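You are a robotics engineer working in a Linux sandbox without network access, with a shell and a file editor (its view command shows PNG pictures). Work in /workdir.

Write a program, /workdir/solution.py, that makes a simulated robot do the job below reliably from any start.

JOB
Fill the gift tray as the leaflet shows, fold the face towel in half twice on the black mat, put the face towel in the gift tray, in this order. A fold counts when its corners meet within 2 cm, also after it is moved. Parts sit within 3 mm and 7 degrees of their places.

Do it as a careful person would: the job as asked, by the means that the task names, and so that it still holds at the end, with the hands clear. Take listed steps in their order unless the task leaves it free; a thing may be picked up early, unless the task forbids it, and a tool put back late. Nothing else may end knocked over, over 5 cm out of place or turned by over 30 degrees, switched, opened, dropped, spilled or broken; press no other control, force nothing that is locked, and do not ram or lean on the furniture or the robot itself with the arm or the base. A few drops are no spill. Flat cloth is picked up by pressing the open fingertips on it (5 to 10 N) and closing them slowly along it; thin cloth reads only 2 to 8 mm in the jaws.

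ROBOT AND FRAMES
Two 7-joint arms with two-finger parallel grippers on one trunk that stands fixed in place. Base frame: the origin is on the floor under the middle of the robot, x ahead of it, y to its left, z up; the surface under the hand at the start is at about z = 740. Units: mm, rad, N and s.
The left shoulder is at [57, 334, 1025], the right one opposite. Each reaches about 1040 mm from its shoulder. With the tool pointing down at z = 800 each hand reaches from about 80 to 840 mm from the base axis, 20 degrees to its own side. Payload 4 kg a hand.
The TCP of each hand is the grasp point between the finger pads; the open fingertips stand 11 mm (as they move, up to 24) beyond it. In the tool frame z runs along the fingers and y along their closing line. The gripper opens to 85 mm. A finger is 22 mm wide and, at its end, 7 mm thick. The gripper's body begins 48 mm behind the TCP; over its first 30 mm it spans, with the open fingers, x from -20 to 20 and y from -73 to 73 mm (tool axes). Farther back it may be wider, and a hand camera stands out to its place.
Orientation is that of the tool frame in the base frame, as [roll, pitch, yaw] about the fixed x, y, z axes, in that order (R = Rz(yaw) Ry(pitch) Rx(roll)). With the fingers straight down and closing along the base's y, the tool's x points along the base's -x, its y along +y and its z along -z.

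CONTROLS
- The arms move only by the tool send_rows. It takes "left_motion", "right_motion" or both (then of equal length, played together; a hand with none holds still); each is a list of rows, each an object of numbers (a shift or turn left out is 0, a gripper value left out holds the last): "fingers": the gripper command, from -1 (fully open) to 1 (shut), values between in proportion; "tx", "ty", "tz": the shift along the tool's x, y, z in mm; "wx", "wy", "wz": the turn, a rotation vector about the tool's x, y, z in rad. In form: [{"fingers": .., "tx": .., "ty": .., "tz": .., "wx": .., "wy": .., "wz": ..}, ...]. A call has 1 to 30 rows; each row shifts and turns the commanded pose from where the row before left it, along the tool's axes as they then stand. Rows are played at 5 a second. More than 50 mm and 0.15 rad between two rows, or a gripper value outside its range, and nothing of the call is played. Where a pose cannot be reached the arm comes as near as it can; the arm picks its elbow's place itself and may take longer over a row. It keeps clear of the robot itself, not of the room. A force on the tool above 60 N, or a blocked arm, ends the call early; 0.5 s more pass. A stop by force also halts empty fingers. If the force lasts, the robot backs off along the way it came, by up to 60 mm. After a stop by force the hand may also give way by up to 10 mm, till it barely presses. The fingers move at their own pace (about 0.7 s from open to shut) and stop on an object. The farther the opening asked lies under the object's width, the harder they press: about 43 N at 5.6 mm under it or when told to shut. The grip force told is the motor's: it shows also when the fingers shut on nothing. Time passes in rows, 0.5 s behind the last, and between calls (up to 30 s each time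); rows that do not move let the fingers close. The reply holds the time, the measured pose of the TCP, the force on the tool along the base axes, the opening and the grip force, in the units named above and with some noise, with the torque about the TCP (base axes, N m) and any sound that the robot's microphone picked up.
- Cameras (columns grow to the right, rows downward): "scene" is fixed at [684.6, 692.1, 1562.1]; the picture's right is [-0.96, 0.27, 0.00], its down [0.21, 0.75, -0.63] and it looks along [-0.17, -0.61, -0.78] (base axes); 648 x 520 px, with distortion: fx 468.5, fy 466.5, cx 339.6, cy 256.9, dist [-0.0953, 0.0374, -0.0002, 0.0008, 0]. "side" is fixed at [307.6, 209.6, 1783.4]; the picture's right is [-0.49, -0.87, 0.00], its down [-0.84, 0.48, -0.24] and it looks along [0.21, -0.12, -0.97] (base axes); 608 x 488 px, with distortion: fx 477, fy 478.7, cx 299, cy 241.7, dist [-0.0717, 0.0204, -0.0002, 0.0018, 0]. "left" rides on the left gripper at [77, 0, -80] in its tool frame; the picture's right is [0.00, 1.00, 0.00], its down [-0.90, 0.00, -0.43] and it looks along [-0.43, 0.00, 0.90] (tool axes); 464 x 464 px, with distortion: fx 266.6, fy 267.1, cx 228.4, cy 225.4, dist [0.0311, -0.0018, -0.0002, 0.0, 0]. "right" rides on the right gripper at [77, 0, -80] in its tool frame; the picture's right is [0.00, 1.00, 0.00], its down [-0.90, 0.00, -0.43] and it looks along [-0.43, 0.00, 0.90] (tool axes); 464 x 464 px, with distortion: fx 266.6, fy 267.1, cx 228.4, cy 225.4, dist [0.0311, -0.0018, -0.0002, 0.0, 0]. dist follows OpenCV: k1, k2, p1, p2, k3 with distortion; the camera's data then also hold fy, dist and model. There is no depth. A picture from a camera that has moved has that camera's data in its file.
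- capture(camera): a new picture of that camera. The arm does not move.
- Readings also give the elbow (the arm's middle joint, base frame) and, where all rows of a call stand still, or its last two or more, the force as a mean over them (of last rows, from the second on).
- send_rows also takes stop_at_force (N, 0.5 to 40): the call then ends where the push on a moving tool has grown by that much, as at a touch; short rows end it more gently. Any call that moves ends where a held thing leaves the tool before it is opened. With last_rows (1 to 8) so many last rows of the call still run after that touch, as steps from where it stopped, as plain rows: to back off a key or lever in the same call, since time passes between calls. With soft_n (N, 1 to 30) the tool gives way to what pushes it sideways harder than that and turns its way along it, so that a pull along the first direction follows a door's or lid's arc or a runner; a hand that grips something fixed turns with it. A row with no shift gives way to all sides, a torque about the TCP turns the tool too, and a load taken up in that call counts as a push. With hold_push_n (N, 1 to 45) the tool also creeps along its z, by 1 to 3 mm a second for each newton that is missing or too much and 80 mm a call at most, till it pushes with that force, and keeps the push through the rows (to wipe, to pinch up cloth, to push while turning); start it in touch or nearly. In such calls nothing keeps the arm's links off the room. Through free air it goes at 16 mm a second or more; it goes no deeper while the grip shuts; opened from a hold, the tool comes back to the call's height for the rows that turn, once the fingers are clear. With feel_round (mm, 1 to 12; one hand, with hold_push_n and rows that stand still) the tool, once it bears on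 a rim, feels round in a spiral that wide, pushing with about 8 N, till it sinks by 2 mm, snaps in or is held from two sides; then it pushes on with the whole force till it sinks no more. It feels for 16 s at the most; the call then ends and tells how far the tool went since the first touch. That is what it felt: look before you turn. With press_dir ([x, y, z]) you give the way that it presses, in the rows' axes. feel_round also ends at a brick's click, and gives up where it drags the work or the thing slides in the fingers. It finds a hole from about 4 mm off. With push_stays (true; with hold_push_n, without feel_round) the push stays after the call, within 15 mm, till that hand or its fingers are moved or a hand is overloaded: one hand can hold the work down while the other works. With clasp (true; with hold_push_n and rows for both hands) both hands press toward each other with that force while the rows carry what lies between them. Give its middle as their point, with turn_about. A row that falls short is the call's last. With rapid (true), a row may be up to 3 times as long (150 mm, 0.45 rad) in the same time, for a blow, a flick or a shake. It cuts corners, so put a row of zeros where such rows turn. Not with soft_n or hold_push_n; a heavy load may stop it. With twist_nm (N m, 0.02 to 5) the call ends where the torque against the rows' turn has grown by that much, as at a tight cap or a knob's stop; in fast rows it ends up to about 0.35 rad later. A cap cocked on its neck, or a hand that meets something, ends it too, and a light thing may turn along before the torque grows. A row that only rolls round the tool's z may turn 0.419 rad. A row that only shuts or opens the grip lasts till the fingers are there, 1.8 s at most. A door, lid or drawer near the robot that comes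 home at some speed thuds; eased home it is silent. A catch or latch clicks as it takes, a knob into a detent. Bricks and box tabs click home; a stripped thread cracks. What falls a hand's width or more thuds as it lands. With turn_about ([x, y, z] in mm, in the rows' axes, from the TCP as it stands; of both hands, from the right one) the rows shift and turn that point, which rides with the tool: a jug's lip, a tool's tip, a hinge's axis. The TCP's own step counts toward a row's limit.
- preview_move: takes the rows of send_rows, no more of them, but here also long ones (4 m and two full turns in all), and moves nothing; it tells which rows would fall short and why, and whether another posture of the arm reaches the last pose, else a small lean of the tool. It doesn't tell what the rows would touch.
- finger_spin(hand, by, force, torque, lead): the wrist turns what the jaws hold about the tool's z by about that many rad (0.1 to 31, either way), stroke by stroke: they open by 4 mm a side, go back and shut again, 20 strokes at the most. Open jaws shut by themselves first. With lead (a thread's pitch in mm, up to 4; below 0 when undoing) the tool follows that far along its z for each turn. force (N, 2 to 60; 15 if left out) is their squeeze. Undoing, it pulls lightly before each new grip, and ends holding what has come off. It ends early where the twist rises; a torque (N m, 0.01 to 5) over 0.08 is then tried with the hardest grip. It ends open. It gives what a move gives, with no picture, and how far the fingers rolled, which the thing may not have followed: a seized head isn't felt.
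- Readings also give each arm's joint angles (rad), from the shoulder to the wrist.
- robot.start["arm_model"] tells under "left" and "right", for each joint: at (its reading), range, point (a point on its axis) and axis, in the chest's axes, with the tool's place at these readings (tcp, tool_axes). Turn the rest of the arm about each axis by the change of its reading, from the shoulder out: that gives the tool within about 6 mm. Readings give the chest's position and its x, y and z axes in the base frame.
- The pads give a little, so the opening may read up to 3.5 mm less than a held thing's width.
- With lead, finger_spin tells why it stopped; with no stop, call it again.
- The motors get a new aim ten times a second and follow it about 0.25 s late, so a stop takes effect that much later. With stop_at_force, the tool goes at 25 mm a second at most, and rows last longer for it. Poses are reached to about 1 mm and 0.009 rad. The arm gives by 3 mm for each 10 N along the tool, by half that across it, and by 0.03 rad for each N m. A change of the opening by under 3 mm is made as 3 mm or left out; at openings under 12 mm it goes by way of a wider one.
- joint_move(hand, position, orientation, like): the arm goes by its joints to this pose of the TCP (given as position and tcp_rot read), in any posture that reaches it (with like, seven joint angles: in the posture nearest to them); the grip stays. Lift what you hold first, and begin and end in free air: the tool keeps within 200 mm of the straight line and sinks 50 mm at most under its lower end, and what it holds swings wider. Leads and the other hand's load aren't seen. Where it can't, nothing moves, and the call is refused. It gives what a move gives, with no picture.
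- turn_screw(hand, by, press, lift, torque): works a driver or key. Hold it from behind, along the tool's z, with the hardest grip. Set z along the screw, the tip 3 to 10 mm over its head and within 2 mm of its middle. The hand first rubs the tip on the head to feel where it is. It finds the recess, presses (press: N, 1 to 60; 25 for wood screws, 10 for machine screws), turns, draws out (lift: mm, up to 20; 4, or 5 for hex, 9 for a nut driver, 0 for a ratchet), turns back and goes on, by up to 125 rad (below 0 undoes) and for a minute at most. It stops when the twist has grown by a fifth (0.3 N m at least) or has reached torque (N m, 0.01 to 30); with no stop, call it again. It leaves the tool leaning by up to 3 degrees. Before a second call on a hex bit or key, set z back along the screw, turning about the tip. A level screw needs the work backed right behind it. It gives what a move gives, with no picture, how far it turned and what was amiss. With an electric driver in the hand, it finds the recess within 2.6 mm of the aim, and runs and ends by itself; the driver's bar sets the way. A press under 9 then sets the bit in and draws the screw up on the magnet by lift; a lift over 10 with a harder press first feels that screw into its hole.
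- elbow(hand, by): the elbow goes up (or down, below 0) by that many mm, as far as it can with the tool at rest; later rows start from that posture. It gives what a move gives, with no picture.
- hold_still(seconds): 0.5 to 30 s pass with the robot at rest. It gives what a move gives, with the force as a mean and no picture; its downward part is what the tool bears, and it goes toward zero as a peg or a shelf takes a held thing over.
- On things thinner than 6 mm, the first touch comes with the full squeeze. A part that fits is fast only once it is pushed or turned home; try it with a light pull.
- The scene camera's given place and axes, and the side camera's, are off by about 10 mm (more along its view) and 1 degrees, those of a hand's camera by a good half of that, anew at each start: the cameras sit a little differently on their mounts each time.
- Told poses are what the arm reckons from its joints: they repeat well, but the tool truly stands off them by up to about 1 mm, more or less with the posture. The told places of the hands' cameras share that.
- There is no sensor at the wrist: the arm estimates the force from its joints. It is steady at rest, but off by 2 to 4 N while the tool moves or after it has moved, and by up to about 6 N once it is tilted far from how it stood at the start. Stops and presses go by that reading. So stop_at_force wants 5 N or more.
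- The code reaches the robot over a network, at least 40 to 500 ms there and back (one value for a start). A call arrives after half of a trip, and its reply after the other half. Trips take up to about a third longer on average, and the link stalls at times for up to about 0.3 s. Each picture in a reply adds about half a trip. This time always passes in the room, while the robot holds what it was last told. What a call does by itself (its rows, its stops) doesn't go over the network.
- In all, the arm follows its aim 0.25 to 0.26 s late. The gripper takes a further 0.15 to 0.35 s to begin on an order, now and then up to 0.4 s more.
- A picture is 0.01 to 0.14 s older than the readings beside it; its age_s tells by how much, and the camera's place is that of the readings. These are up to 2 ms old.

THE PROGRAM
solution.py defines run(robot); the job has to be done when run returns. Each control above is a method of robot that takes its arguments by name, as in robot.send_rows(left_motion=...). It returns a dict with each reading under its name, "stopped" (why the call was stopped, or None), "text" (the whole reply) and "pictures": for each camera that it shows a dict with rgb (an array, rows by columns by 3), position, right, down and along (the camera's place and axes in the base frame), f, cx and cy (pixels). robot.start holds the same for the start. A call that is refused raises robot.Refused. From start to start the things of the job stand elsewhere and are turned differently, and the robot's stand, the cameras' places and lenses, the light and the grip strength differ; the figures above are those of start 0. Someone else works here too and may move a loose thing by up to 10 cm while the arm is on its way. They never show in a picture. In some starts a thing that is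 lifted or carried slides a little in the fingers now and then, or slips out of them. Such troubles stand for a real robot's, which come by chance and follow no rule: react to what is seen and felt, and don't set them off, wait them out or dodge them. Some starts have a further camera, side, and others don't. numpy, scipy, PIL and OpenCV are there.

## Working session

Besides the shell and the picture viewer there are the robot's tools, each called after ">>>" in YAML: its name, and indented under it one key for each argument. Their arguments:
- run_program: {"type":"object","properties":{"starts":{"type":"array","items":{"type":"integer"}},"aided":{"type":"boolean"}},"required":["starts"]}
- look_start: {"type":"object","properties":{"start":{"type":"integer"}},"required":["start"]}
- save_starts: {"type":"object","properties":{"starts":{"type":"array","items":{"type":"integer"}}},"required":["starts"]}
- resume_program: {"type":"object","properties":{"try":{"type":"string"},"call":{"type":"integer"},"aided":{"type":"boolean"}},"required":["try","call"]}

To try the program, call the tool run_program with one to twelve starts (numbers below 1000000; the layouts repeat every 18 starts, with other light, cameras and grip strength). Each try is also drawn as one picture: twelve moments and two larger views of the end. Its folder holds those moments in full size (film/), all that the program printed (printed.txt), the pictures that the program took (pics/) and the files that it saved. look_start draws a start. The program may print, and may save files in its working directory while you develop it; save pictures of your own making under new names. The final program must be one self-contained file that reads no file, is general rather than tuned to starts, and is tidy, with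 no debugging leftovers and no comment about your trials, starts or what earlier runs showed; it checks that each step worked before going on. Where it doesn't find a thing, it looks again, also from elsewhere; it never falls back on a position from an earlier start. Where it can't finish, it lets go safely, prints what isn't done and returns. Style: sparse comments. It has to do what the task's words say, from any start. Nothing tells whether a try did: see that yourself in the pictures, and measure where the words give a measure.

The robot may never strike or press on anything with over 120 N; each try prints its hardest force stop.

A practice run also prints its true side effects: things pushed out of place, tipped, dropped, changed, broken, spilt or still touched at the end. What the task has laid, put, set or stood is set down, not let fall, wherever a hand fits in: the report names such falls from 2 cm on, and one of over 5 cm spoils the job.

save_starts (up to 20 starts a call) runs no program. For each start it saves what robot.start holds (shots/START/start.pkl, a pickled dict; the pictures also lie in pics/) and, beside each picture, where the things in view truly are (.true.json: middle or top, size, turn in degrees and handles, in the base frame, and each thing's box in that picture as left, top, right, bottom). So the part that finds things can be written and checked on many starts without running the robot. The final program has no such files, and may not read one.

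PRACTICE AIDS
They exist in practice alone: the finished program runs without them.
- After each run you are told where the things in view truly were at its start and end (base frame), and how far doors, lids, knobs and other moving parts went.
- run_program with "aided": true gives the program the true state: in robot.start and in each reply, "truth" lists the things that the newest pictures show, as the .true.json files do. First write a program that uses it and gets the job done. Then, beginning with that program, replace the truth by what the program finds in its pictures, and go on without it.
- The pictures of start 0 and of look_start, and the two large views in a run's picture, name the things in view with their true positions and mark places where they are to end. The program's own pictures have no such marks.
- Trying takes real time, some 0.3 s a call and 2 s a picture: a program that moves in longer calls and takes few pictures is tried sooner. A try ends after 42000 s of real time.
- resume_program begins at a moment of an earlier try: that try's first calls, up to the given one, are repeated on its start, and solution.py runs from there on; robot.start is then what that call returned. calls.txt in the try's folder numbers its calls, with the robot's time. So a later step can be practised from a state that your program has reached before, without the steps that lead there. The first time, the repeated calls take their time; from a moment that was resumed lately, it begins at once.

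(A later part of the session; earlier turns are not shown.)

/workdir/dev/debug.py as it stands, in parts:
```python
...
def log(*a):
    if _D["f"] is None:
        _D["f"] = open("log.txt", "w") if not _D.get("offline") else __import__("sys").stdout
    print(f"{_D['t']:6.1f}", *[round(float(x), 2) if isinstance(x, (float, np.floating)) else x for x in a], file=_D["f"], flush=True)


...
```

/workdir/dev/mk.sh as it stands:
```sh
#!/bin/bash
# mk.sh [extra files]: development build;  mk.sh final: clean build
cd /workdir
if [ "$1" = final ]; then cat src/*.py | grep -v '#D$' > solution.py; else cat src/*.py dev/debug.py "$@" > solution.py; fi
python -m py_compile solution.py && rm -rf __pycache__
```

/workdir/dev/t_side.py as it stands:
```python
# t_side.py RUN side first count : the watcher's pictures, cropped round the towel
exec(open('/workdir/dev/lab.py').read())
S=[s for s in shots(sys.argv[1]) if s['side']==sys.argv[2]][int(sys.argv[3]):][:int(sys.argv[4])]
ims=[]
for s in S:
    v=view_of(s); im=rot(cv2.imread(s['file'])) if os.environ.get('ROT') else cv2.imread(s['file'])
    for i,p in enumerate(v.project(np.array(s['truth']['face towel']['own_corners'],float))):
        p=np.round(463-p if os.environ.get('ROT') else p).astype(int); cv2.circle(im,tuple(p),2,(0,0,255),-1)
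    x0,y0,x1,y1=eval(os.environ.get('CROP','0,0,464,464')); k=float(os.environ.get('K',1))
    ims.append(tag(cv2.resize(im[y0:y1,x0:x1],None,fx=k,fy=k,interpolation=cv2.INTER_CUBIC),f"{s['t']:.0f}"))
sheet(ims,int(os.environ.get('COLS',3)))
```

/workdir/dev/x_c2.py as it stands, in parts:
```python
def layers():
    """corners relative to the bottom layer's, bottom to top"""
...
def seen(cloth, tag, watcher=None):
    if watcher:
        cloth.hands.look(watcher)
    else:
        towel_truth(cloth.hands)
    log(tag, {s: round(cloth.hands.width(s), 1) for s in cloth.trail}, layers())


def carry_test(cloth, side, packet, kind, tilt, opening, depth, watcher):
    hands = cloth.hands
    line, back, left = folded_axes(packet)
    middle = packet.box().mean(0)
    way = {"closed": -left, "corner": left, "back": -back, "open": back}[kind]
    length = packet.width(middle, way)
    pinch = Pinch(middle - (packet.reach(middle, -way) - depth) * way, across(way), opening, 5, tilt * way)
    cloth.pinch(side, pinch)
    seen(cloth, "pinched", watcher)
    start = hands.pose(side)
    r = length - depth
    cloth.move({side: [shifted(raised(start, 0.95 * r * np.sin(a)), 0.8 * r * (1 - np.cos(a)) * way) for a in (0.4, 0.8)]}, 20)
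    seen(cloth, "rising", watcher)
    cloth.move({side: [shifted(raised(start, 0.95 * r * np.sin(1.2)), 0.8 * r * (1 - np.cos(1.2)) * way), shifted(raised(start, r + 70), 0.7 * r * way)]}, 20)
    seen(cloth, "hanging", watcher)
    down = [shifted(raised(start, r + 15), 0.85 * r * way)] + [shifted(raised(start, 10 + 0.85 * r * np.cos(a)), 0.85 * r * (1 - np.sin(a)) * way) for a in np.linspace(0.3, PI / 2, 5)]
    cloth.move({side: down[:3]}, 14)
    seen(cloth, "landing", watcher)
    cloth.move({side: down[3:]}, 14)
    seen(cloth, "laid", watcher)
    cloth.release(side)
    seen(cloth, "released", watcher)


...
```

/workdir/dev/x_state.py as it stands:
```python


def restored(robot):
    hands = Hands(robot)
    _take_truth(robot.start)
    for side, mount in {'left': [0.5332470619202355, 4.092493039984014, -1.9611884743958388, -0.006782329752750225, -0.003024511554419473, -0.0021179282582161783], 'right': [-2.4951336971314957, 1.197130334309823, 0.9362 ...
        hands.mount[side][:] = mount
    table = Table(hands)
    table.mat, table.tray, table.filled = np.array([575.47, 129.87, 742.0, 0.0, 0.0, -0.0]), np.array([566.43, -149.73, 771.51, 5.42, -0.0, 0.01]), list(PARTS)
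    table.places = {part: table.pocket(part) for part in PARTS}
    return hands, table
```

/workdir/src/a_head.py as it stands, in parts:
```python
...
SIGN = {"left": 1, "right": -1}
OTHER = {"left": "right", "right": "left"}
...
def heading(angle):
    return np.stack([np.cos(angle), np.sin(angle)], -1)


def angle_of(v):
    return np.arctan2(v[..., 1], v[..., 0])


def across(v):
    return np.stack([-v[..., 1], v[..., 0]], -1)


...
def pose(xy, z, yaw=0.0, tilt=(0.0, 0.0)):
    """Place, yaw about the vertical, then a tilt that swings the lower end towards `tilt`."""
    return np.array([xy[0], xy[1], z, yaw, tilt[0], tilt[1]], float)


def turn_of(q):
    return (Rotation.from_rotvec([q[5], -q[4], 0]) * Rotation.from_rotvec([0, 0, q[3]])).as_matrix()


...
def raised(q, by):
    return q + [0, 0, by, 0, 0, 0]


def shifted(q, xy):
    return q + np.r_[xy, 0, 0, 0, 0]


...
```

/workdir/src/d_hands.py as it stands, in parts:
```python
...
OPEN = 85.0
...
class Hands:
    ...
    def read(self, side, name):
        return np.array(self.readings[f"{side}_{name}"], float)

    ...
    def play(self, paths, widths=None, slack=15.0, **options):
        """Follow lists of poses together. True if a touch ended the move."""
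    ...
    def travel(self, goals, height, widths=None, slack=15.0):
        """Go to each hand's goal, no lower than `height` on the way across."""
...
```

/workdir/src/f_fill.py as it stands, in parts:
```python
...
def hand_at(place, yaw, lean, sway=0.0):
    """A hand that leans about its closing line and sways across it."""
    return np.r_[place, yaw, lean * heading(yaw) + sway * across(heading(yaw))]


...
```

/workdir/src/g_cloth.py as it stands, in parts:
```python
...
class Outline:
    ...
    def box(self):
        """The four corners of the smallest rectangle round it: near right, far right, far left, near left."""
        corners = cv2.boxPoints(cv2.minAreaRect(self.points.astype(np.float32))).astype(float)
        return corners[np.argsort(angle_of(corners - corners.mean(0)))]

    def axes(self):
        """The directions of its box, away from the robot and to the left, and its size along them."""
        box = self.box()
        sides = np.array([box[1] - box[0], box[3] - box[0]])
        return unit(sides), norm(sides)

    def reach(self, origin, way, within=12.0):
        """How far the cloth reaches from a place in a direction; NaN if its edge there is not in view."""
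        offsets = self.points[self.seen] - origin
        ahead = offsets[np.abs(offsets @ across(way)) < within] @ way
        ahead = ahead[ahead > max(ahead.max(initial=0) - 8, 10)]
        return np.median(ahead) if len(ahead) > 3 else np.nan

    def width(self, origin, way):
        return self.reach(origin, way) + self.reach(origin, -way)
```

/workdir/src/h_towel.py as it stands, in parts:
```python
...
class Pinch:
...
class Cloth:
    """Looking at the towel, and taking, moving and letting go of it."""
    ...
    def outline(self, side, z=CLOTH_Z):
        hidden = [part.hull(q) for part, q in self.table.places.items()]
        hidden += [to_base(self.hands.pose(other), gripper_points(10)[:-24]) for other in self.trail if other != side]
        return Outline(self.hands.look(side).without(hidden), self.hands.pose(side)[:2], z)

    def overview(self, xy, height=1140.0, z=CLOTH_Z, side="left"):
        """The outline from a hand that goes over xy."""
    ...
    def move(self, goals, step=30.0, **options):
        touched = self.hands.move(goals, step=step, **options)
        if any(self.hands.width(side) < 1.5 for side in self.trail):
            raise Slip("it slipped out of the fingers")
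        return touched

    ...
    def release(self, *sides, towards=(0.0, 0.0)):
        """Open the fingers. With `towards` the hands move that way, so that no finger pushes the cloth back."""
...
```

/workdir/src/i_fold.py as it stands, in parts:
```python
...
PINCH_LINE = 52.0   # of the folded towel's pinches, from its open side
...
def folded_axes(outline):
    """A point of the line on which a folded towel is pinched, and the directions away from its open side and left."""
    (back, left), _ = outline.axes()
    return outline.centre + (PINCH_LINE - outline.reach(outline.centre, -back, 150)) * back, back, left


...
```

View /workdir/view/a.png

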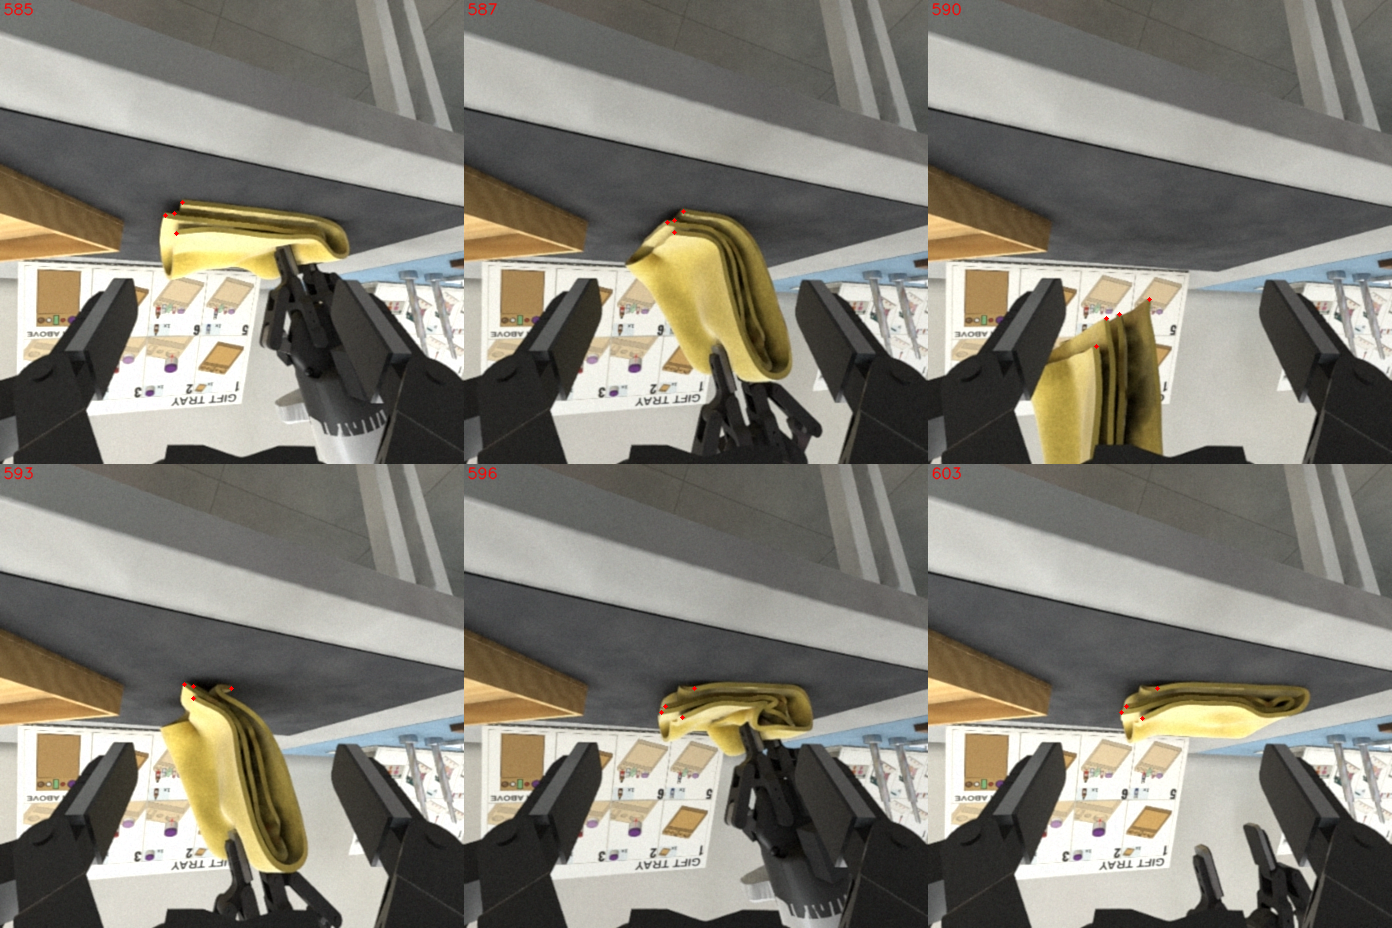

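```bash
cd /workdir; python - <<'E'
s=open('dev/x_c2.py').read()
a=s.index('def carry_test'); 
s=s[:a]+'''def tilted(q, by):
    return q + np.r_[0, 0, 0, 0, by]


def carry_test(cloth, side, packet, kind, tilt, opening, depth, swing, aside, watcher):
    hands = cloth.hands
    line, back, left = folded_axes(packet)
    middle = packet.box().mean(0)
    way = {"closed": -left, "corner": left, "back": -back, "open": back}[kind]
    length = packet.width(middle, way)
    middle = middle + aside * (back if kind in ("closed", "corner") else left)
    pinch = Pinch(middle - (packet.reach(middle, -way) - depth) * way, -back if kind in ("closed", "corner") else left, opening, 5, tilt * way)
    cloth.pinch(side, pinch)
    seen(cloth, "pinched", watcher)
    start = hands.pose(side)
    r = length - depth

    def at(a, up=0.0, k=0.9):
        return tilted(shifted(raised(start, r * np.sin(a) + up), k * r * (1 - np.cos(a)) * way), -min(a, swing) * way)

    cloth.move({side: [at(0.3), at(0.7)]}, 20)
    seen(cloth, "rising", watcher)
    cloth.move({side: [at(1.1), at(1.4, 50)]}, 20)
    seen(cloth, "hanging", watcher)
    cloth.move({side: [at(1.4, 10), at(1.1), at(0.8)]}, 14)
    seen(cloth, "landing", watcher)
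    cloth.move({side: [at(0.5), at(0.25, 2), at(0, 6)]}, 14)
    seen(cloth, "laid", watcher)
    cloth.release(side)
    seen(cloth, "released", watcher)


def run(robot):
    hands, table = restored(robot)
    cloth = Cloth(table)
    packet = cloth.outline("left", 758)
    log("before", layers())
    for side, *args in TESTS:
        c = packet.centre
        other = OTHER[side]
        hands.travel({other: hand_at(np.r_[c + (-165, -SIGN[side] * 50), 840], 0.3 * SIGN[side], 0.9)}, 900, {other: OPEN}, 80)
        log("TEST", args)
        carry_test(cloth, side, packet, *args, other)
        hands.travel({"right": pose(c + (-100, -330), 950, -0.3)}, 950, slack=80)
        packet = cloth.overview(c + (40, 0), 1010, 758, "left")
        log("after", packet.axes()[1], layers())


TESTS = [("right", "corner", 0.3, 56.0, 22.0, 1.0, -12), ("right", "corner", 0.3, 56.0, 22.0, 0.0, -12)]
'''
open('dev/x_c2.py','w').write(s)
E
dev/mk.sh dev/x_state.py dev/x_c2.py
```

```text
(no output)
```

>>> resume_program:
  try: "024_start13"
  call: 291
  aided: true

```text
start 13: the program ran to its end; ended at 654 s after 43 calls; force stops 0; side effects: none; picture: runs/026_start13/film.png
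truly, at the start (base frame, mm): gift tray middle [568.0, -149.0, 756.0], turned -139.0 degrees; face cream jar middle [534.0, 404.0, 762.0], turned -168.0 degrees; serum bottle middle [838.0, 413.0, 784.0], turned -102.0 degrees; wrapped soap middle [685.0, 434.0, 765.0], turned -159.0 degrees; lip balm middle [734.0, 391.0, 773.0], turned 120.0 degrees; roll-on perfume middle [671.0, 366.0, 780.0], turned 76.0 degrees; face towel middle [570.0, 196.0, 762.0], its own corners [[504.0, 183.0, 745.0], [570.0, 93.0, 749.0], [685.0, 296.0, 746.0], [464.0, 242.0, 755.0]], 33% lying open; black mat top [575.0, 130.0, 742.0], turned 90.0 degrees; gift tray top [546.0, -124.0, 747.0], turned 41.0 degrees; yellow nail polish middle [506.0, -405.0, 774.0], turned -90.0 degrees; blue nail polish middle [572.0, -405.0, 774.0], turned -90.0 degrees; lipstick cap middle [440.0, -405.0, 760.0], turned 90.0 degrees; beige foundation bottle middle [638.0, -405.0, 776.0], turned -90.0 degrees; cream foundation bottle middle [704.0, -405.0, 776.0], turned -90.0 degrees; lipstick cap middle [506.0, -470.0, 760.0], turned 90.0 degrees; teal nail polish middle [572.0, -470.0, 774.0], turned -90.0 degrees
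truly, at the end (base frame, mm): gift tray middle [568.0, -153.0, 756.0], turned -141.0 degrees; face cream jar middle [695.0, -203.0, 775.0], turned 80.0 degrees; serum bottle middle [584.0, -293.0, 796.0], turned 146.0 degrees; wrapped soap middle [636.0, -251.0, 778.0], turned 38.0 degrees; lip balm middle [660.0, -231.0, 786.0], turned 8.0 degrees; roll-on perfume middle [611.0, -270.0, 792.0], turned -37.0 degrees; face towel middle [547.0, 98.0, 758.0], its own corners [[463.0, 58.0, 745.0], [521.0, 91.0, 757.0], [491.0, 199.0, 749.0], [503.0, 216.0, 745.0]], 29% lying open; black mat top [575.0, 130.0, 742.0], turned 90.0 degrees; gift tray top [548.0, -128.0, 747.0], turned 39.0 degrees; lipstick cap middle [440.0, -405.0, 760.0], turned 90.0 degrees; yellow nail polish middle [506.0, -405.0, 774.0], turned -90.0 degrees; lipstick cap middle [440.0, -470.0, 760.0], turned 90.0 degrees; blue nail polish middle [572.0, -405.0, 774.0], turned -90.0 degrees; lipstick cap middle [506.0, -470.0, 760.0], turned 90.0 degrees; teal nail polish middle [572.0, -470.0, 774.0], turned -90.0 degrees; gift tray leaflet middle [874.0, 89.0, 873.0], turned -84.0 degrees
```

```bash
cd /workdir; grep -v overview runs/026_start13/log.txt | cut -c1-200; ROT=1 CROP=60,60,400,340 K=1 COLS=4 python dev/t_side.py '026*' left 1 14
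```

```text
 566.0 before [467  60 745] [11 -4  6] [  5 -13  11] [ 9 -3 22] max 14
 569.0 TEST ['corner', 0.3, 56.0, 22.0, 1.0, -12]
 581.7    pinch right [521.1  64.4 772.5] [-0.02  0.3 ] 774.3 w 9.9 20.3
 581.7 pinched {'right': 9.9} [483  56 763] [11 -3 -3] [ 7 -7 17] [ 5 12 28] max 19
 584.2 rising {'right': 9.2} [475  80 859] [15  0  9] [11 17 27] [11 33 22] max 35
 586.7 hanging {'right': 8.4} [479 170 958] [12 -3  9] [ 0 12 26] [ 0 29 22] max 34
 589.7 landing {'right': 8.4} [477  95 873] [14 -4  9] [ 9 15 28] [ 9 30 22] max 34
 592.6 laid {'right': 7.7} [482  65 774] [13 -8  2] [  7 -13  12] [ 9  4 31] max 17
 600.9 released {} [472  69 767] [17 18 25] [23 73 12] [37 94  3] max 101
 607.9 after [150.36 143.36] [472  69 767] [17 18 25] [23 73 12] [37 94  3] max 101
 611.2 TEST ['corner', 0.3, 56.0, 22.0, 0.0, -12]
 630.7    pinch right [525.6  37.  801.3] [0.03 0.3 ] 778.8 w 6.8 13.2
 630.7 pinched {'right': 6.8} [476  71 777] [23 14 19] [21 70  2] [33 93 -6] max 99
 632.5 rising {'right': 4.8} [483  99 791] [18 12 -4] [ 12  49 -12] [ 24  67 -20] max 71
 634.8 hanging {'right': 4.8} [500 153 863] [ 37  -1 -20] [  -9   47 -114] [   3   63 -118] max 72
 637.5 landing {'right': 4.8} [498 101 780] [ 36   0 -17] [ -7  98 -31] [  5 115 -35] max 119
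 639.9 laid {'right': 4.8} [490  82 750] [44 13 11] [  1 117  -1] [ 13 134  -5] max 135
 646.6 released {} [463  58 745] [58 33 12] [ 28 141   4] [ 40 158   0] max 163
 653.9 after [145.41 228.87] [463  58 745] [58 33 12] [ 28 141   4] [ 40 158   0] max 163
```

View /workdir/view/a.png

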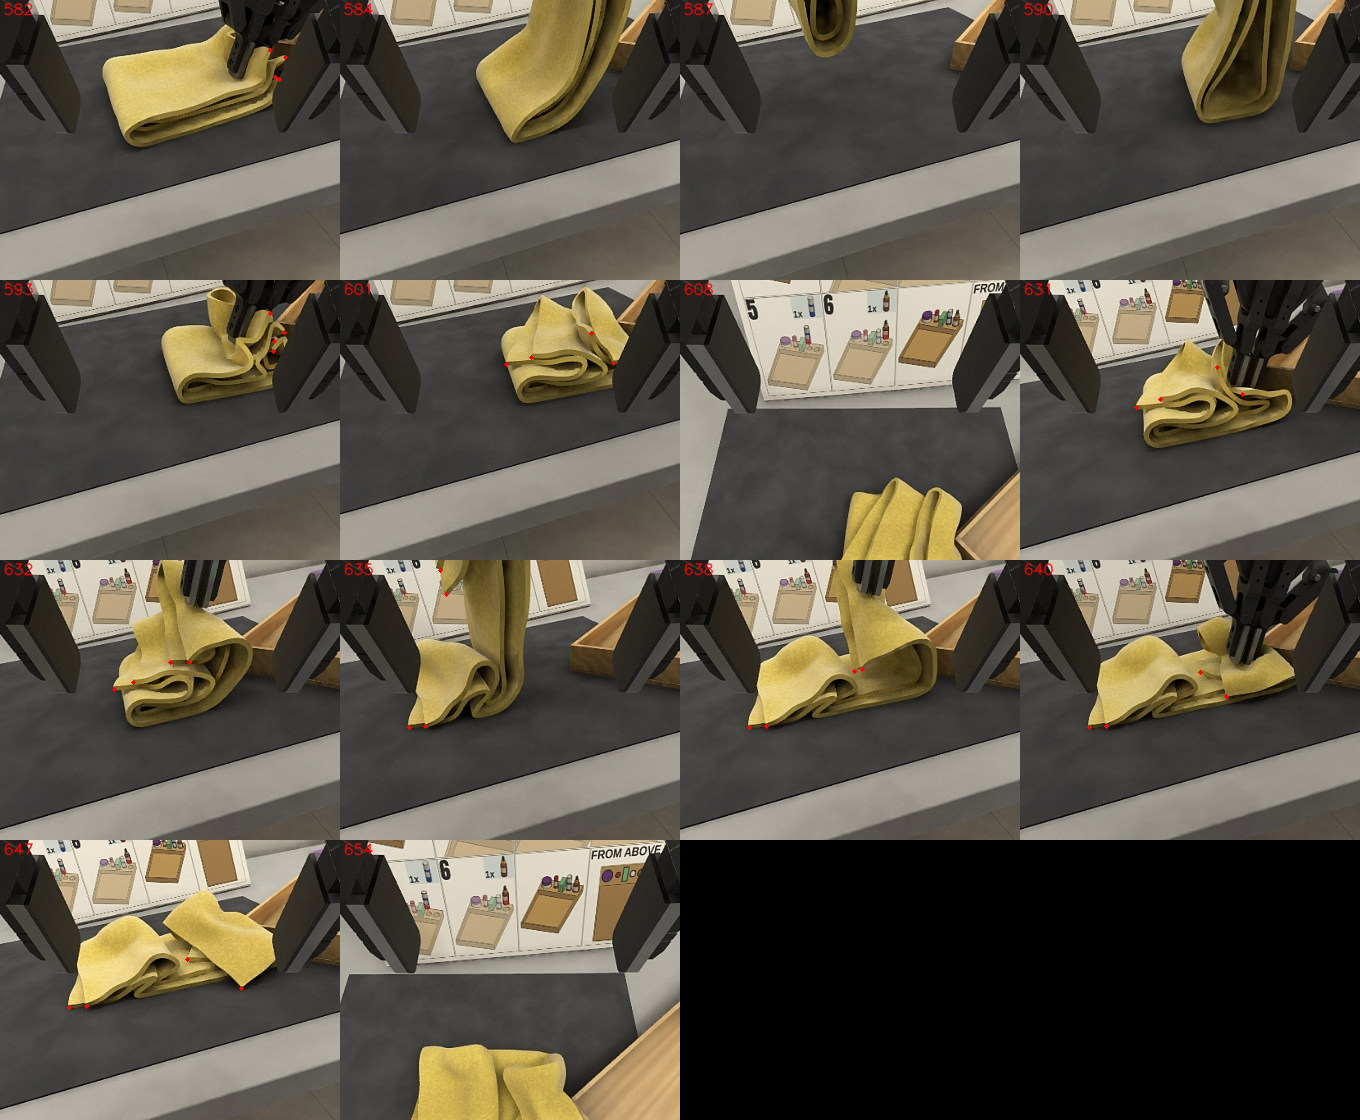

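```bash
cd /workdir; python - <<'E'
s=open('dev/x_c2.py').read()
a=s.index('    cloth.move({side: [at(0.3), at(0.7)]}, 20)'); b=s.index('def run(')
s=s[:a]+'''    cloth.move({side: [at(0.3), at(0.7), at(1.1), at(1.4, 50)]}, 20)
    seen(cloth, "hanging", watcher)

    def over(x, z, sw):
        return tilted(shifted(raised(start, z), x * way), -sw * way)

    cloth.move({side: [over(r + 60, r + 45, swing), over(r + 60, r + 18, swing), over(r - 40, r - 30, min(swing, 0.9))]}, 14)
    seen(cloth, "landing", watcher)
    cloth.move({side: [over(35, 55, min(swing, 0.35)), over(0, 8, 0)]}, 14)
    cloth.release(side)
    seen(cloth, "released", watcher)


'''+s[b:]
s=s[:s.index('TESTS = [')]+'''TESTS = [("left", "closed", 0.28, 56.0, 24.0, 0.0, 0), ("left", "closed", 0.28, 56.0, 24.0, 1.0, 0), ("left", "closed", 0.28, 56.0, 24.0, 0.0, 0), ("left", "closed", 0.28, 56.0, 24.0, 1.0, 0)]
'''
s=s.replace("(-165, -SIGN[side] * 50), 840]","(-185, -SIGN[side] * 50), 850]").replace("0.3 * SIGN[side], 0.9)","0.3 * SIGN[side], 0.95)")
open('dev/x_c2.py','w').write(s)
E
dev/mk.sh dev/x_state.py dev/x_c2.py
```

```text
(no output)
```

>>> resume_program:
  try: "024_start13"
  call: 291
  aided: true

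```text
start 13: the program ran to its end; ended at 727 s after 73 calls; force stops 0; side effects: none; picture: runs/027_start13/film.png
truly, at the start (base frame, mm): gift tray middle [568.0, -149.0, 756.0], turned -139.0 degrees; face cream jar middle [534.0, 404.0, 762.0], turned -168.0 degrees; serum bottle middle [838.0, 413.0, 784.0], turned -102.0 degrees; wrapped soap middle [685.0, 434.0, 765.0], turned -159.0 degrees; lip balm middle [734.0, 391.0, 773.0], turned 120.0 degrees; roll-on perfume middle [671.0, 366.0, 780.0], turned 76.0 degrees; face towel middle [570.0, 196.0, 762.0], its own corners [[504.0, 183.0, 745.0], [570.0, 93.0, 749.0], [685.0, 296.0, 746.0], [464.0, 242.0, 755.0]], 33% lying open; black mat top [575.0, 130.0, 742.0], turned 90.0 degrees; gift tray top [546.0, -124.0, 747.0], turned 41.0 degrees; yellow nail polish middle [506.0, -405.0, 774.0], turned -90.0 degrees; blue nail polish middle [572.0, -405.0, 774.0], turned -90.0 degrees; lipstick cap middle [440.0, -405.0, 760.0], turned 90.0 degrees; beige foundation bottle middle [638.0, -405.0, 776.0], turned -90.0 degrees; cream foundation bottle middle [704.0, -405.0, 776.0], turned -90.0 degrees; lipstick cap middle [506.0, -470.0, 760.0], turned 90.0 degrees; teal nail polish middle [572.0, -470.0, 774.0], turned -90.0 degrees
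truly, at the end (base frame, mm): gift tray middle [568.0, -149.0, 756.0], turned -139.0 degrees; face cream jar middle [696.0, -195.0, 775.0], turned 82.0 degrees; serum bottle middle [588.0, -288.0, 796.0], turned 148.0 degrees; wrapped soap middle [638.0, -245.0, 778.0], turned 40.0 degrees; lip balm middle [662.0, -224.0, 786.0], turned 10.0 degrees; roll-on perfume middle [614.0, -264.0, 793.0], turned -35.0 degrees; face towel middle [534.0, 279.0, 757.0], its own corners [[478.0, 223.0, 745.0], [502.0, 215.0, 745.0], [485.0, 175.0, 745.0], [472.0, 187.0, 752.0]], 29% lying open; black mat top [575.0, 130.0, 742.0], turned 90.0 degrees; gift tray top [546.0, -124.0, 747.0], turned 41.0 degrees; lipstick cap middle [440.0, -405.0, 760.0], turned 90.0 degrees; yellow nail polish middle [506.0, -405.0, 774.0], turned -90.0 degrees; gift tray leaflet middle [874.0, 89.0, 873.0], turned -84.0 degrees; blue nail polish middle [572.0, -405.0, 774.0], turned -90.0 degrees; saddle hook middle [506.0, 535.0, 771.0], turned -90.0 degrees; lipstick cap middle [440.0, -470.0, 760.0], turned 90.0 degrees; beige foundation bottle middle [638.0, -405.0, 776.0], turned -90.0 degrees
```

```bash
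cd /workdir; grep -v overview runs/027_start13/log.txt | cut -c1-200; ROT=1 CROP=90,60,380,340 K=1 COLS=4 python dev/t_side.py '027*' right 0 16
```

```text
 566.0 before [467  60 745] [11 -4  6] [  5 -13  11] [ 9 -3 22] max 14
 570.5 TEST ['closed', 0.28, 56.0, 24.0, 0.0, 0]
 581.2    pinch left [524.6 215.4 770.1] [ 0.01 -0.28] 773.0 w 14.3 23.6
 581.2 pinched {'left': 14.3} [471  72 745] [11 -3  6] [  5 -12  11] [ 9 -1 23] max 13
 584.9 hanging {'left': 12.8} [493 100 799] [ 16 -20   3] [ 18 -36   4] [  4 -41  24] max 41
 589.4 landing {'left': 12.8} [497  16 765] [10 -6 11] [ 14 -14  18] [-2 -2 23] max 20
 598.4 released {} [481  75 745] [ 17 -15   5] [ 23 -23   8] [ 8 -9 22] max 33
 605.5 after [137.72 189.25] [481  75 745] [ 17 -15   5] [ 23 -23   8] [ 8 -9 22] max 33
 609.9 TEST ['closed', 0.28, 56.0, 24.0, 1.0, 0]
 619.7    pinch left [526.8 224.1 770.4] [ 0.04 -0.28] 773.5 w 16.7 24.2
 619.7 pinched {'left': 16.7} [479  89 745] [ 17 -14   5] [ 23 -22   9] [ 8 -7 23] max 32
 623.4 hanging {'left': 14.7} [490 143 819] [ 12 -14  -2] [  6 -20  -9] [ -7 -36   9] max 37
 627.8 landing {'left': 14.7} [489 143 745] [ 16 -22   0] [  9 -41   0] [ -5 -41  12] max 42
 639.0 released {} [487 141 745] [ 16 -13   1] [ 13 -36   0] [ -3 -26  15] max 38
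 646.3 after [132.5  192.89] [487 141 745] [ 16 -13   1] [ 13 -36   0] [ -3 -26  15] max 38
 650.5 TEST ['closed', 0.28, 56.0, 24.0, 0.0, 0]
 660.5    pinch left [523.8 285.8 770.1] [ 0.04 -0.27] 774.2 w 16.1 22.8
 660.5 pinched {'left': 16.1} [486 155 745] [ 16 -13   1] [ 13 -36   0] [ -3 -26  16] max 38
 664.4 hanging {'left': 15.2} [479 144 832] [ 17 -10  -4] [ 18 -17 -18] [  0 -29   5] max 29
 668.9 landing {'left': 15.2} [481 146 760] [ 17 -10  -5] [ 19 -27 -15] [  0 -30   4] max 33
 678.9 released {} [477 168 745] [ 16 -18   0] [ 23 -50   0] [  5 -40   9] max 55
 686.2 after [133.3  201.91] [477 168 745] [ 16 -18   0] [ 23 -50   0] [  5 -40   9] max 55
 690.2 TEST ['closed', 0.28, 56.0, 24.0, 1.0, 0]
 700.4    pinch left [524.2 302.9 770.2] [ 0.04 -0.28] 775.2 w 12.1 24.6
 700.4 pinched {'left': 12.1} [477 180 745] [ 16 -17   0] [ 25 -48   0] [  6 -35  12] max 54
 704.2 hanging {'left': 9.9} [477 217 835] [27 -7 -3] [ 13 -10 -22] [ -2 -25  -7] max 34
 709.4 landing {'left': 9.9} [479 210 760] [25 -7 -2] [  8 -31 -15] [ -4 -33  -4] max 39
 719.6 released {} [478 223 745] [24 -8  0] [  7 -48   0] [ -6 -36   7] max 49
 726.8 after [139.91 203.57] [478 223 745] [24 -8  0] [  7 -48   0] [ -6 -36   7] max 49
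```

View /workdir/view/a.png

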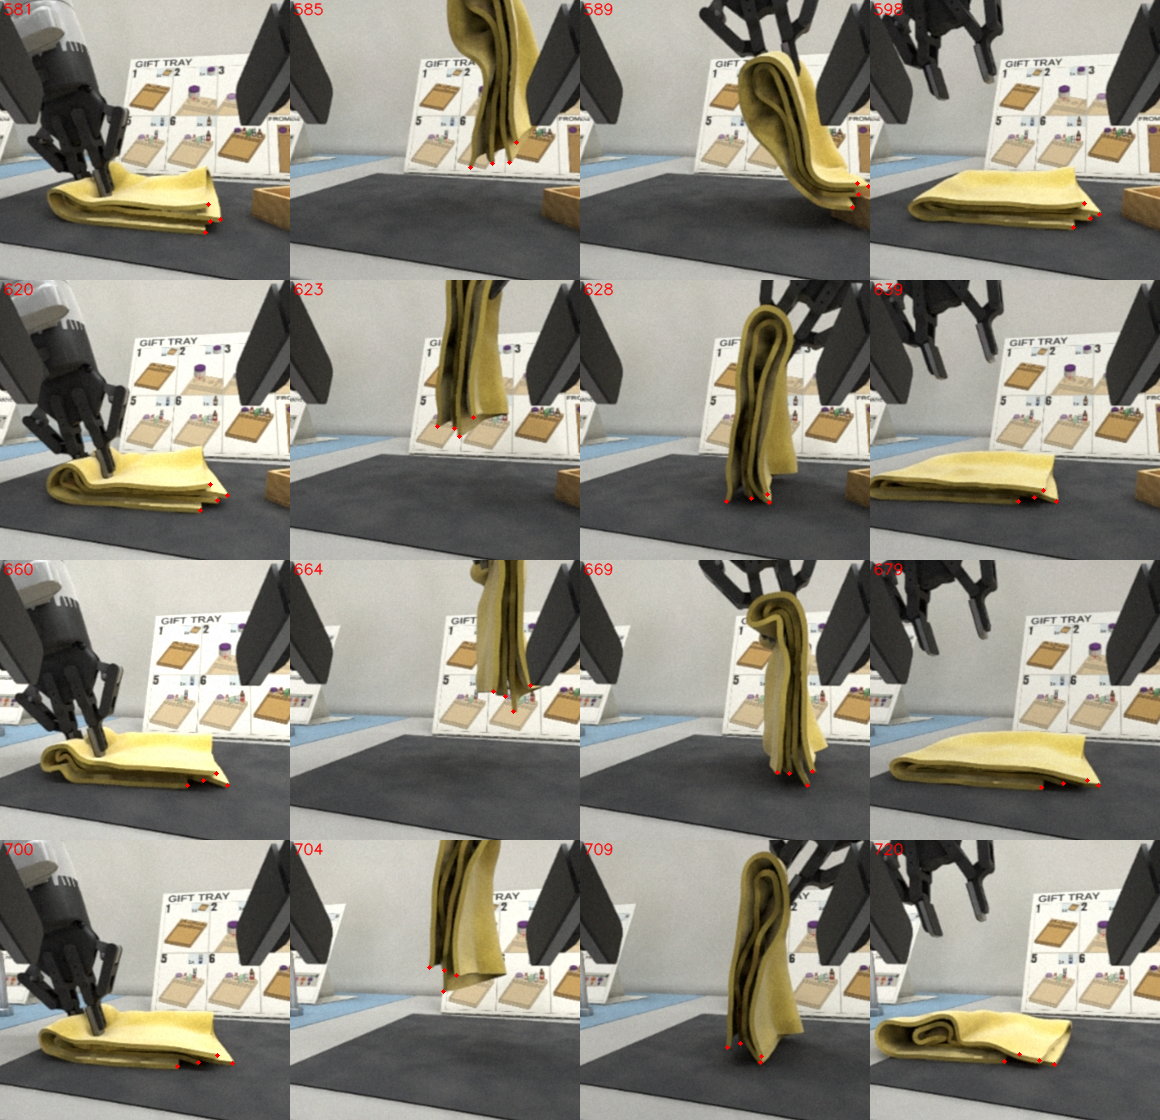

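```bash
cd /workdir; python - <<'E'
s=open('dev/x_c2.py').read()
a=s.index('def carry_test'); b=s.index('def run(')
s=s[:a]+'''def carry_test(cloth, side, packet, kind, tilt, opening, inner, aside, watcher):
    hands = cloth.hands
    line, back, left = folded_axes(packet)
    corner = line - PINCH_LINE * back - packet.reach(line, -left) * left
    if kind == "end":
        way, r = left, packet.width(line, left) - inner
        place = corner + aside * back + (inner - opening / 2) * way
    else:
        way = heading(angle_of(left) - aside)
        r, place = 205 - inner, corner + (inner - opening / 2) * way
    cloth.pinch(side, Pinch(place, across(way), opening, 5, tilt * way))
    seen(cloth, "pinched", watcher)
    start = hands.pose(side)

    def over(x, z):
        return shifted(raised(start, z), x * way)

    cloth.move({side: [over(0.7 * r * (1 - np.cos(a)), r * np.sin(a)) for a in (0.4, 0.8, 1.2)] + [over(r + 18, r + 60)]}, 20)
    seen(cloth, "hanging", watcher)
    cloth.move({side: [over(r + 18, r + 15), over(r - 35, r - 12), over(0.4 * r, 0.6 * r)]}, 14)
    seen(cloth, "landing", watcher)
    cloth.move({side: [over(15, 40), over(0, 18)]}, 14)
    cloth.move({side: over(0, -12)}, 4, stop_at_force=5)
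    log("down", hands.pose(side)[2] - start[2], hands.read(side, "ft_force"))
    seen(cloth, "laid", watcher)
    here, shares, cloth.trail = hands.pose(side), np.arange(1, 15) / 14, {}
    more = inner + 12 - hands.width(side)
    closing = turn_of(here)[:, 1] * np.sign(turn_of(here)[:2, 1] @ way)
    hands.play({side: [here - np.r_[closing * more / 2 * share, 0, 0, 0] * [1, 1, 0, 1, 1, 1] for share in shares]}, {side: hands.width(side) + more * shares}, hold_push_n=5)
    seen(cloth, "opened", watcher)
    hands.move({side: shifted(raised(hands.pose(side), 30), -10 * way)}, step=8)
    hands.move({side: raised(hands.pose(side), 80)})
    seen(cloth, "released", watcher)


'''+s[b:]
s=s[:s.index('TESTS = [')]+'''TESTS = [("right", "end", 0.28, 60.0, 52.0, 36.0), ("right", "diag", 0.28, 62.0, 56.0, 0.7)]
'''
s=s.replace("c + (-185, -SIGN[side] * 50), 850]","c + (-185, -20), 850]").replace("0.3 * SIGN[side], 0.95)","-0.2, 0.95)")
open('dev/x_c2.py','w').write(s)
E
dev/mk.sh dev/x_state.py dev/x_c2.py
```

```text
(no output)
```

>>> resume_program:
  try: "024_start13"
  call: 291
  aided: true

```text
start 13: the program ran to its end; ended at 645 s after 43 calls; force stops 0; side effects: none; picture: runs/028_start13/film.png
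truly, at the start (base frame, mm): gift tray middle [568.0, -149.0, 756.0], turned -139.0 degrees; face cream jar middle [534.0, 404.0, 762.0], turned -168.0 degrees; serum bottle middle [838.0, 413.0, 784.0], turned -102.0 degrees; wrapped soap middle [685.0, 434.0, 765.0], turned -159.0 degrees; lip balm middle [734.0, 391.0, 773.0], turned 120.0 degrees; roll-on perfume middle [671.0, 366.0, 780.0], turned 76.0 degrees; face towel middle [570.0, 196.0, 762.0], its own corners [[504.0, 183.0, 745.0], [570.0, 93.0, 749.0], [685.0, 296.0, 746.0], [464.0, 242.0, 755.0]], 33% lying open; black mat top [575.0, 130.0, 742.0], turned 90.0 degrees; gift tray top [546.0, -124.0, 747.0], turned 41.0 degrees; yellow nail polish middle [506.0, -405.0, 774.0], turned -90.0 degrees; blue nail polish middle [572.0, -405.0, 774.0], turned -90.0 degrees; lipstick cap middle [440.0, -405.0, 760.0], turned 90.0 degrees; beige foundation bottle middle [638.0, -405.0, 776.0], turned -90.0 degrees; cream foundation bottle middle [704.0, -405.0, 776.0], turned -90.0 degrees; lipstick cap middle [506.0, -470.0, 760.0], turned 90.0 degrees; teal nail polish middle [572.0, -470.0, 774.0], turned -90.0 degrees
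truly, at the end (base frame, mm): gift tray middle [572.0, -157.0, 756.0], turned -139.0 degrees; face cream jar middle [700.0, -203.0, 775.0], turned 83.0 degrees; serum bottle middle [592.0, -297.0, 796.0], turned 148.0 degrees; wrapped soap middle [642.0, -253.0, 778.0], turned 40.0 degrees; lip balm middle [666.0, -232.0, 786.0], turned 10.0 degrees; roll-on perfume middle [618.0, -273.0, 792.0], turned -35.0 degrees; face towel middle [525.0, 105.0, 755.0], its own corners [[455.0, 37.0, 746.0], [472.0, 24.0, 752.0], [471.0, 14.0, 754.0], [470.0, 22.0, 772.0]], 26% lying open; black mat top [575.0, 130.0, 742.0], turned 90.0 degrees; gift tray top [551.0, -133.0, 747.0], turned 41.0 degrees; lipstick cap middle [440.0, -405.0, 760.0], turned 90.0 degrees; yellow nail polish middle [506.0, -405.0, 774.0], turned -90.0 degrees; blue nail polish middle [572.0, -405.0, 774.0], turned -90.0 degrees; lipstick cap middle [440.0, -470.0, 760.0], turned 90.0 degrees; lipstick cap middle [506.0, -470.0, 760.0], turned 90.0 degrees; gift tray leaflet middle [874.0, 89.0, 873.0], turned -84.0 degrees; teal nail polish middle [572.0, -470.0, 774.0], turned -90.0 degrees
```

```bash
cd /workdir; grep -v overview runs/028_start13/log.txt | cut -c1-200; ROT=1 CROP=90,110,380,340 K=1.15 COLS=4 python dev/t_side.py '028*' left 1 14
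```

```text
 566.0 before [467  60 745] [11 -4  6] [  5 -13  11] [ 9 -3 22] max 14
 569.5 TEST ['end', 0.28, 60.0, 52.0, 36.0]
 580.7    pinch right [503.4  64.4 769.6] [-0.01  0.28] 774.4 w 13.2 18.5
 580.7 pinched {'right': 13.2} [481  60 758] [5 3 6] [ 3 -9  4] [-2  8 30] max 18
 584.5 hanging {'right': 9.9} [473 210 943] [5 4 6] [ 3 -8  3] [-1  7 29] max 16
 588.0 landing {'right': 9.7} [476 114 839] [6 5 6] [ 4 -7  3] [ 0  7 29] max 15
 592.0 down 8.3 [-0.6  0.9  3.8]
 592.0 laid {'right': 9.9} [481  60 767] [6 5 6] [ 4 -7  3] [-1  7 29] max 15
 595.4 opened {} [467  45 745] [15 -6  6] [ 12 -19   6] [15 -8 22] max 22
 598.3 released {} [467  44 745] [16 -6  6] [ 13 -19   6] [15 -9 22] max 23
 605.2 after [140.87 184.92] [467  44 745] [16 -6  6] [ 13 -19   6] [15 -9 22] max 23
 608.6 TEST ['diag', 0.28, 62.0, 56.0, 0.7]
 620.1    pinch right [478.5  43.8 769.7] [0.15 0.23] 774.8 w 9.7 20.1
 620.1 pinched {'right': 9.7} [474  55 752] [ 14 -12   7] [ 18 -14   9] [ 12 -14  33] max 23
 624.2 hanging {'right': 8.8} [563 195 952] [ 15 -12   7] [ 18 -14   9] [ 12 -14  33] max 23
 627.9 landing {'right': 8.8} [507 106 842] [ 14 -12   8] [ 17 -14   9] [ 11 -15  33] max 22
 631.9 down 4.8 [-1.1  0.6  2.9]
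 631.9 laid {'right': 8.8} [475  56 756] [ 14 -12   8] [ 18 -14  10] [ 11 -15  34] max 23
 635.4 opened {} [455  37 746] [ 17 -13   6] [ 16 -23   8] [ 15 -15  26] max 28
 638.2 released {} [455  37 746] [ 17 -13   6] [ 16 -23   8] [ 15 -15  26] max 28
 645.3 after [137.82 188.27] [455  37 746] [ 17 -13   6] [ 16 -23   8] [ 15 -15  26] max 28
```

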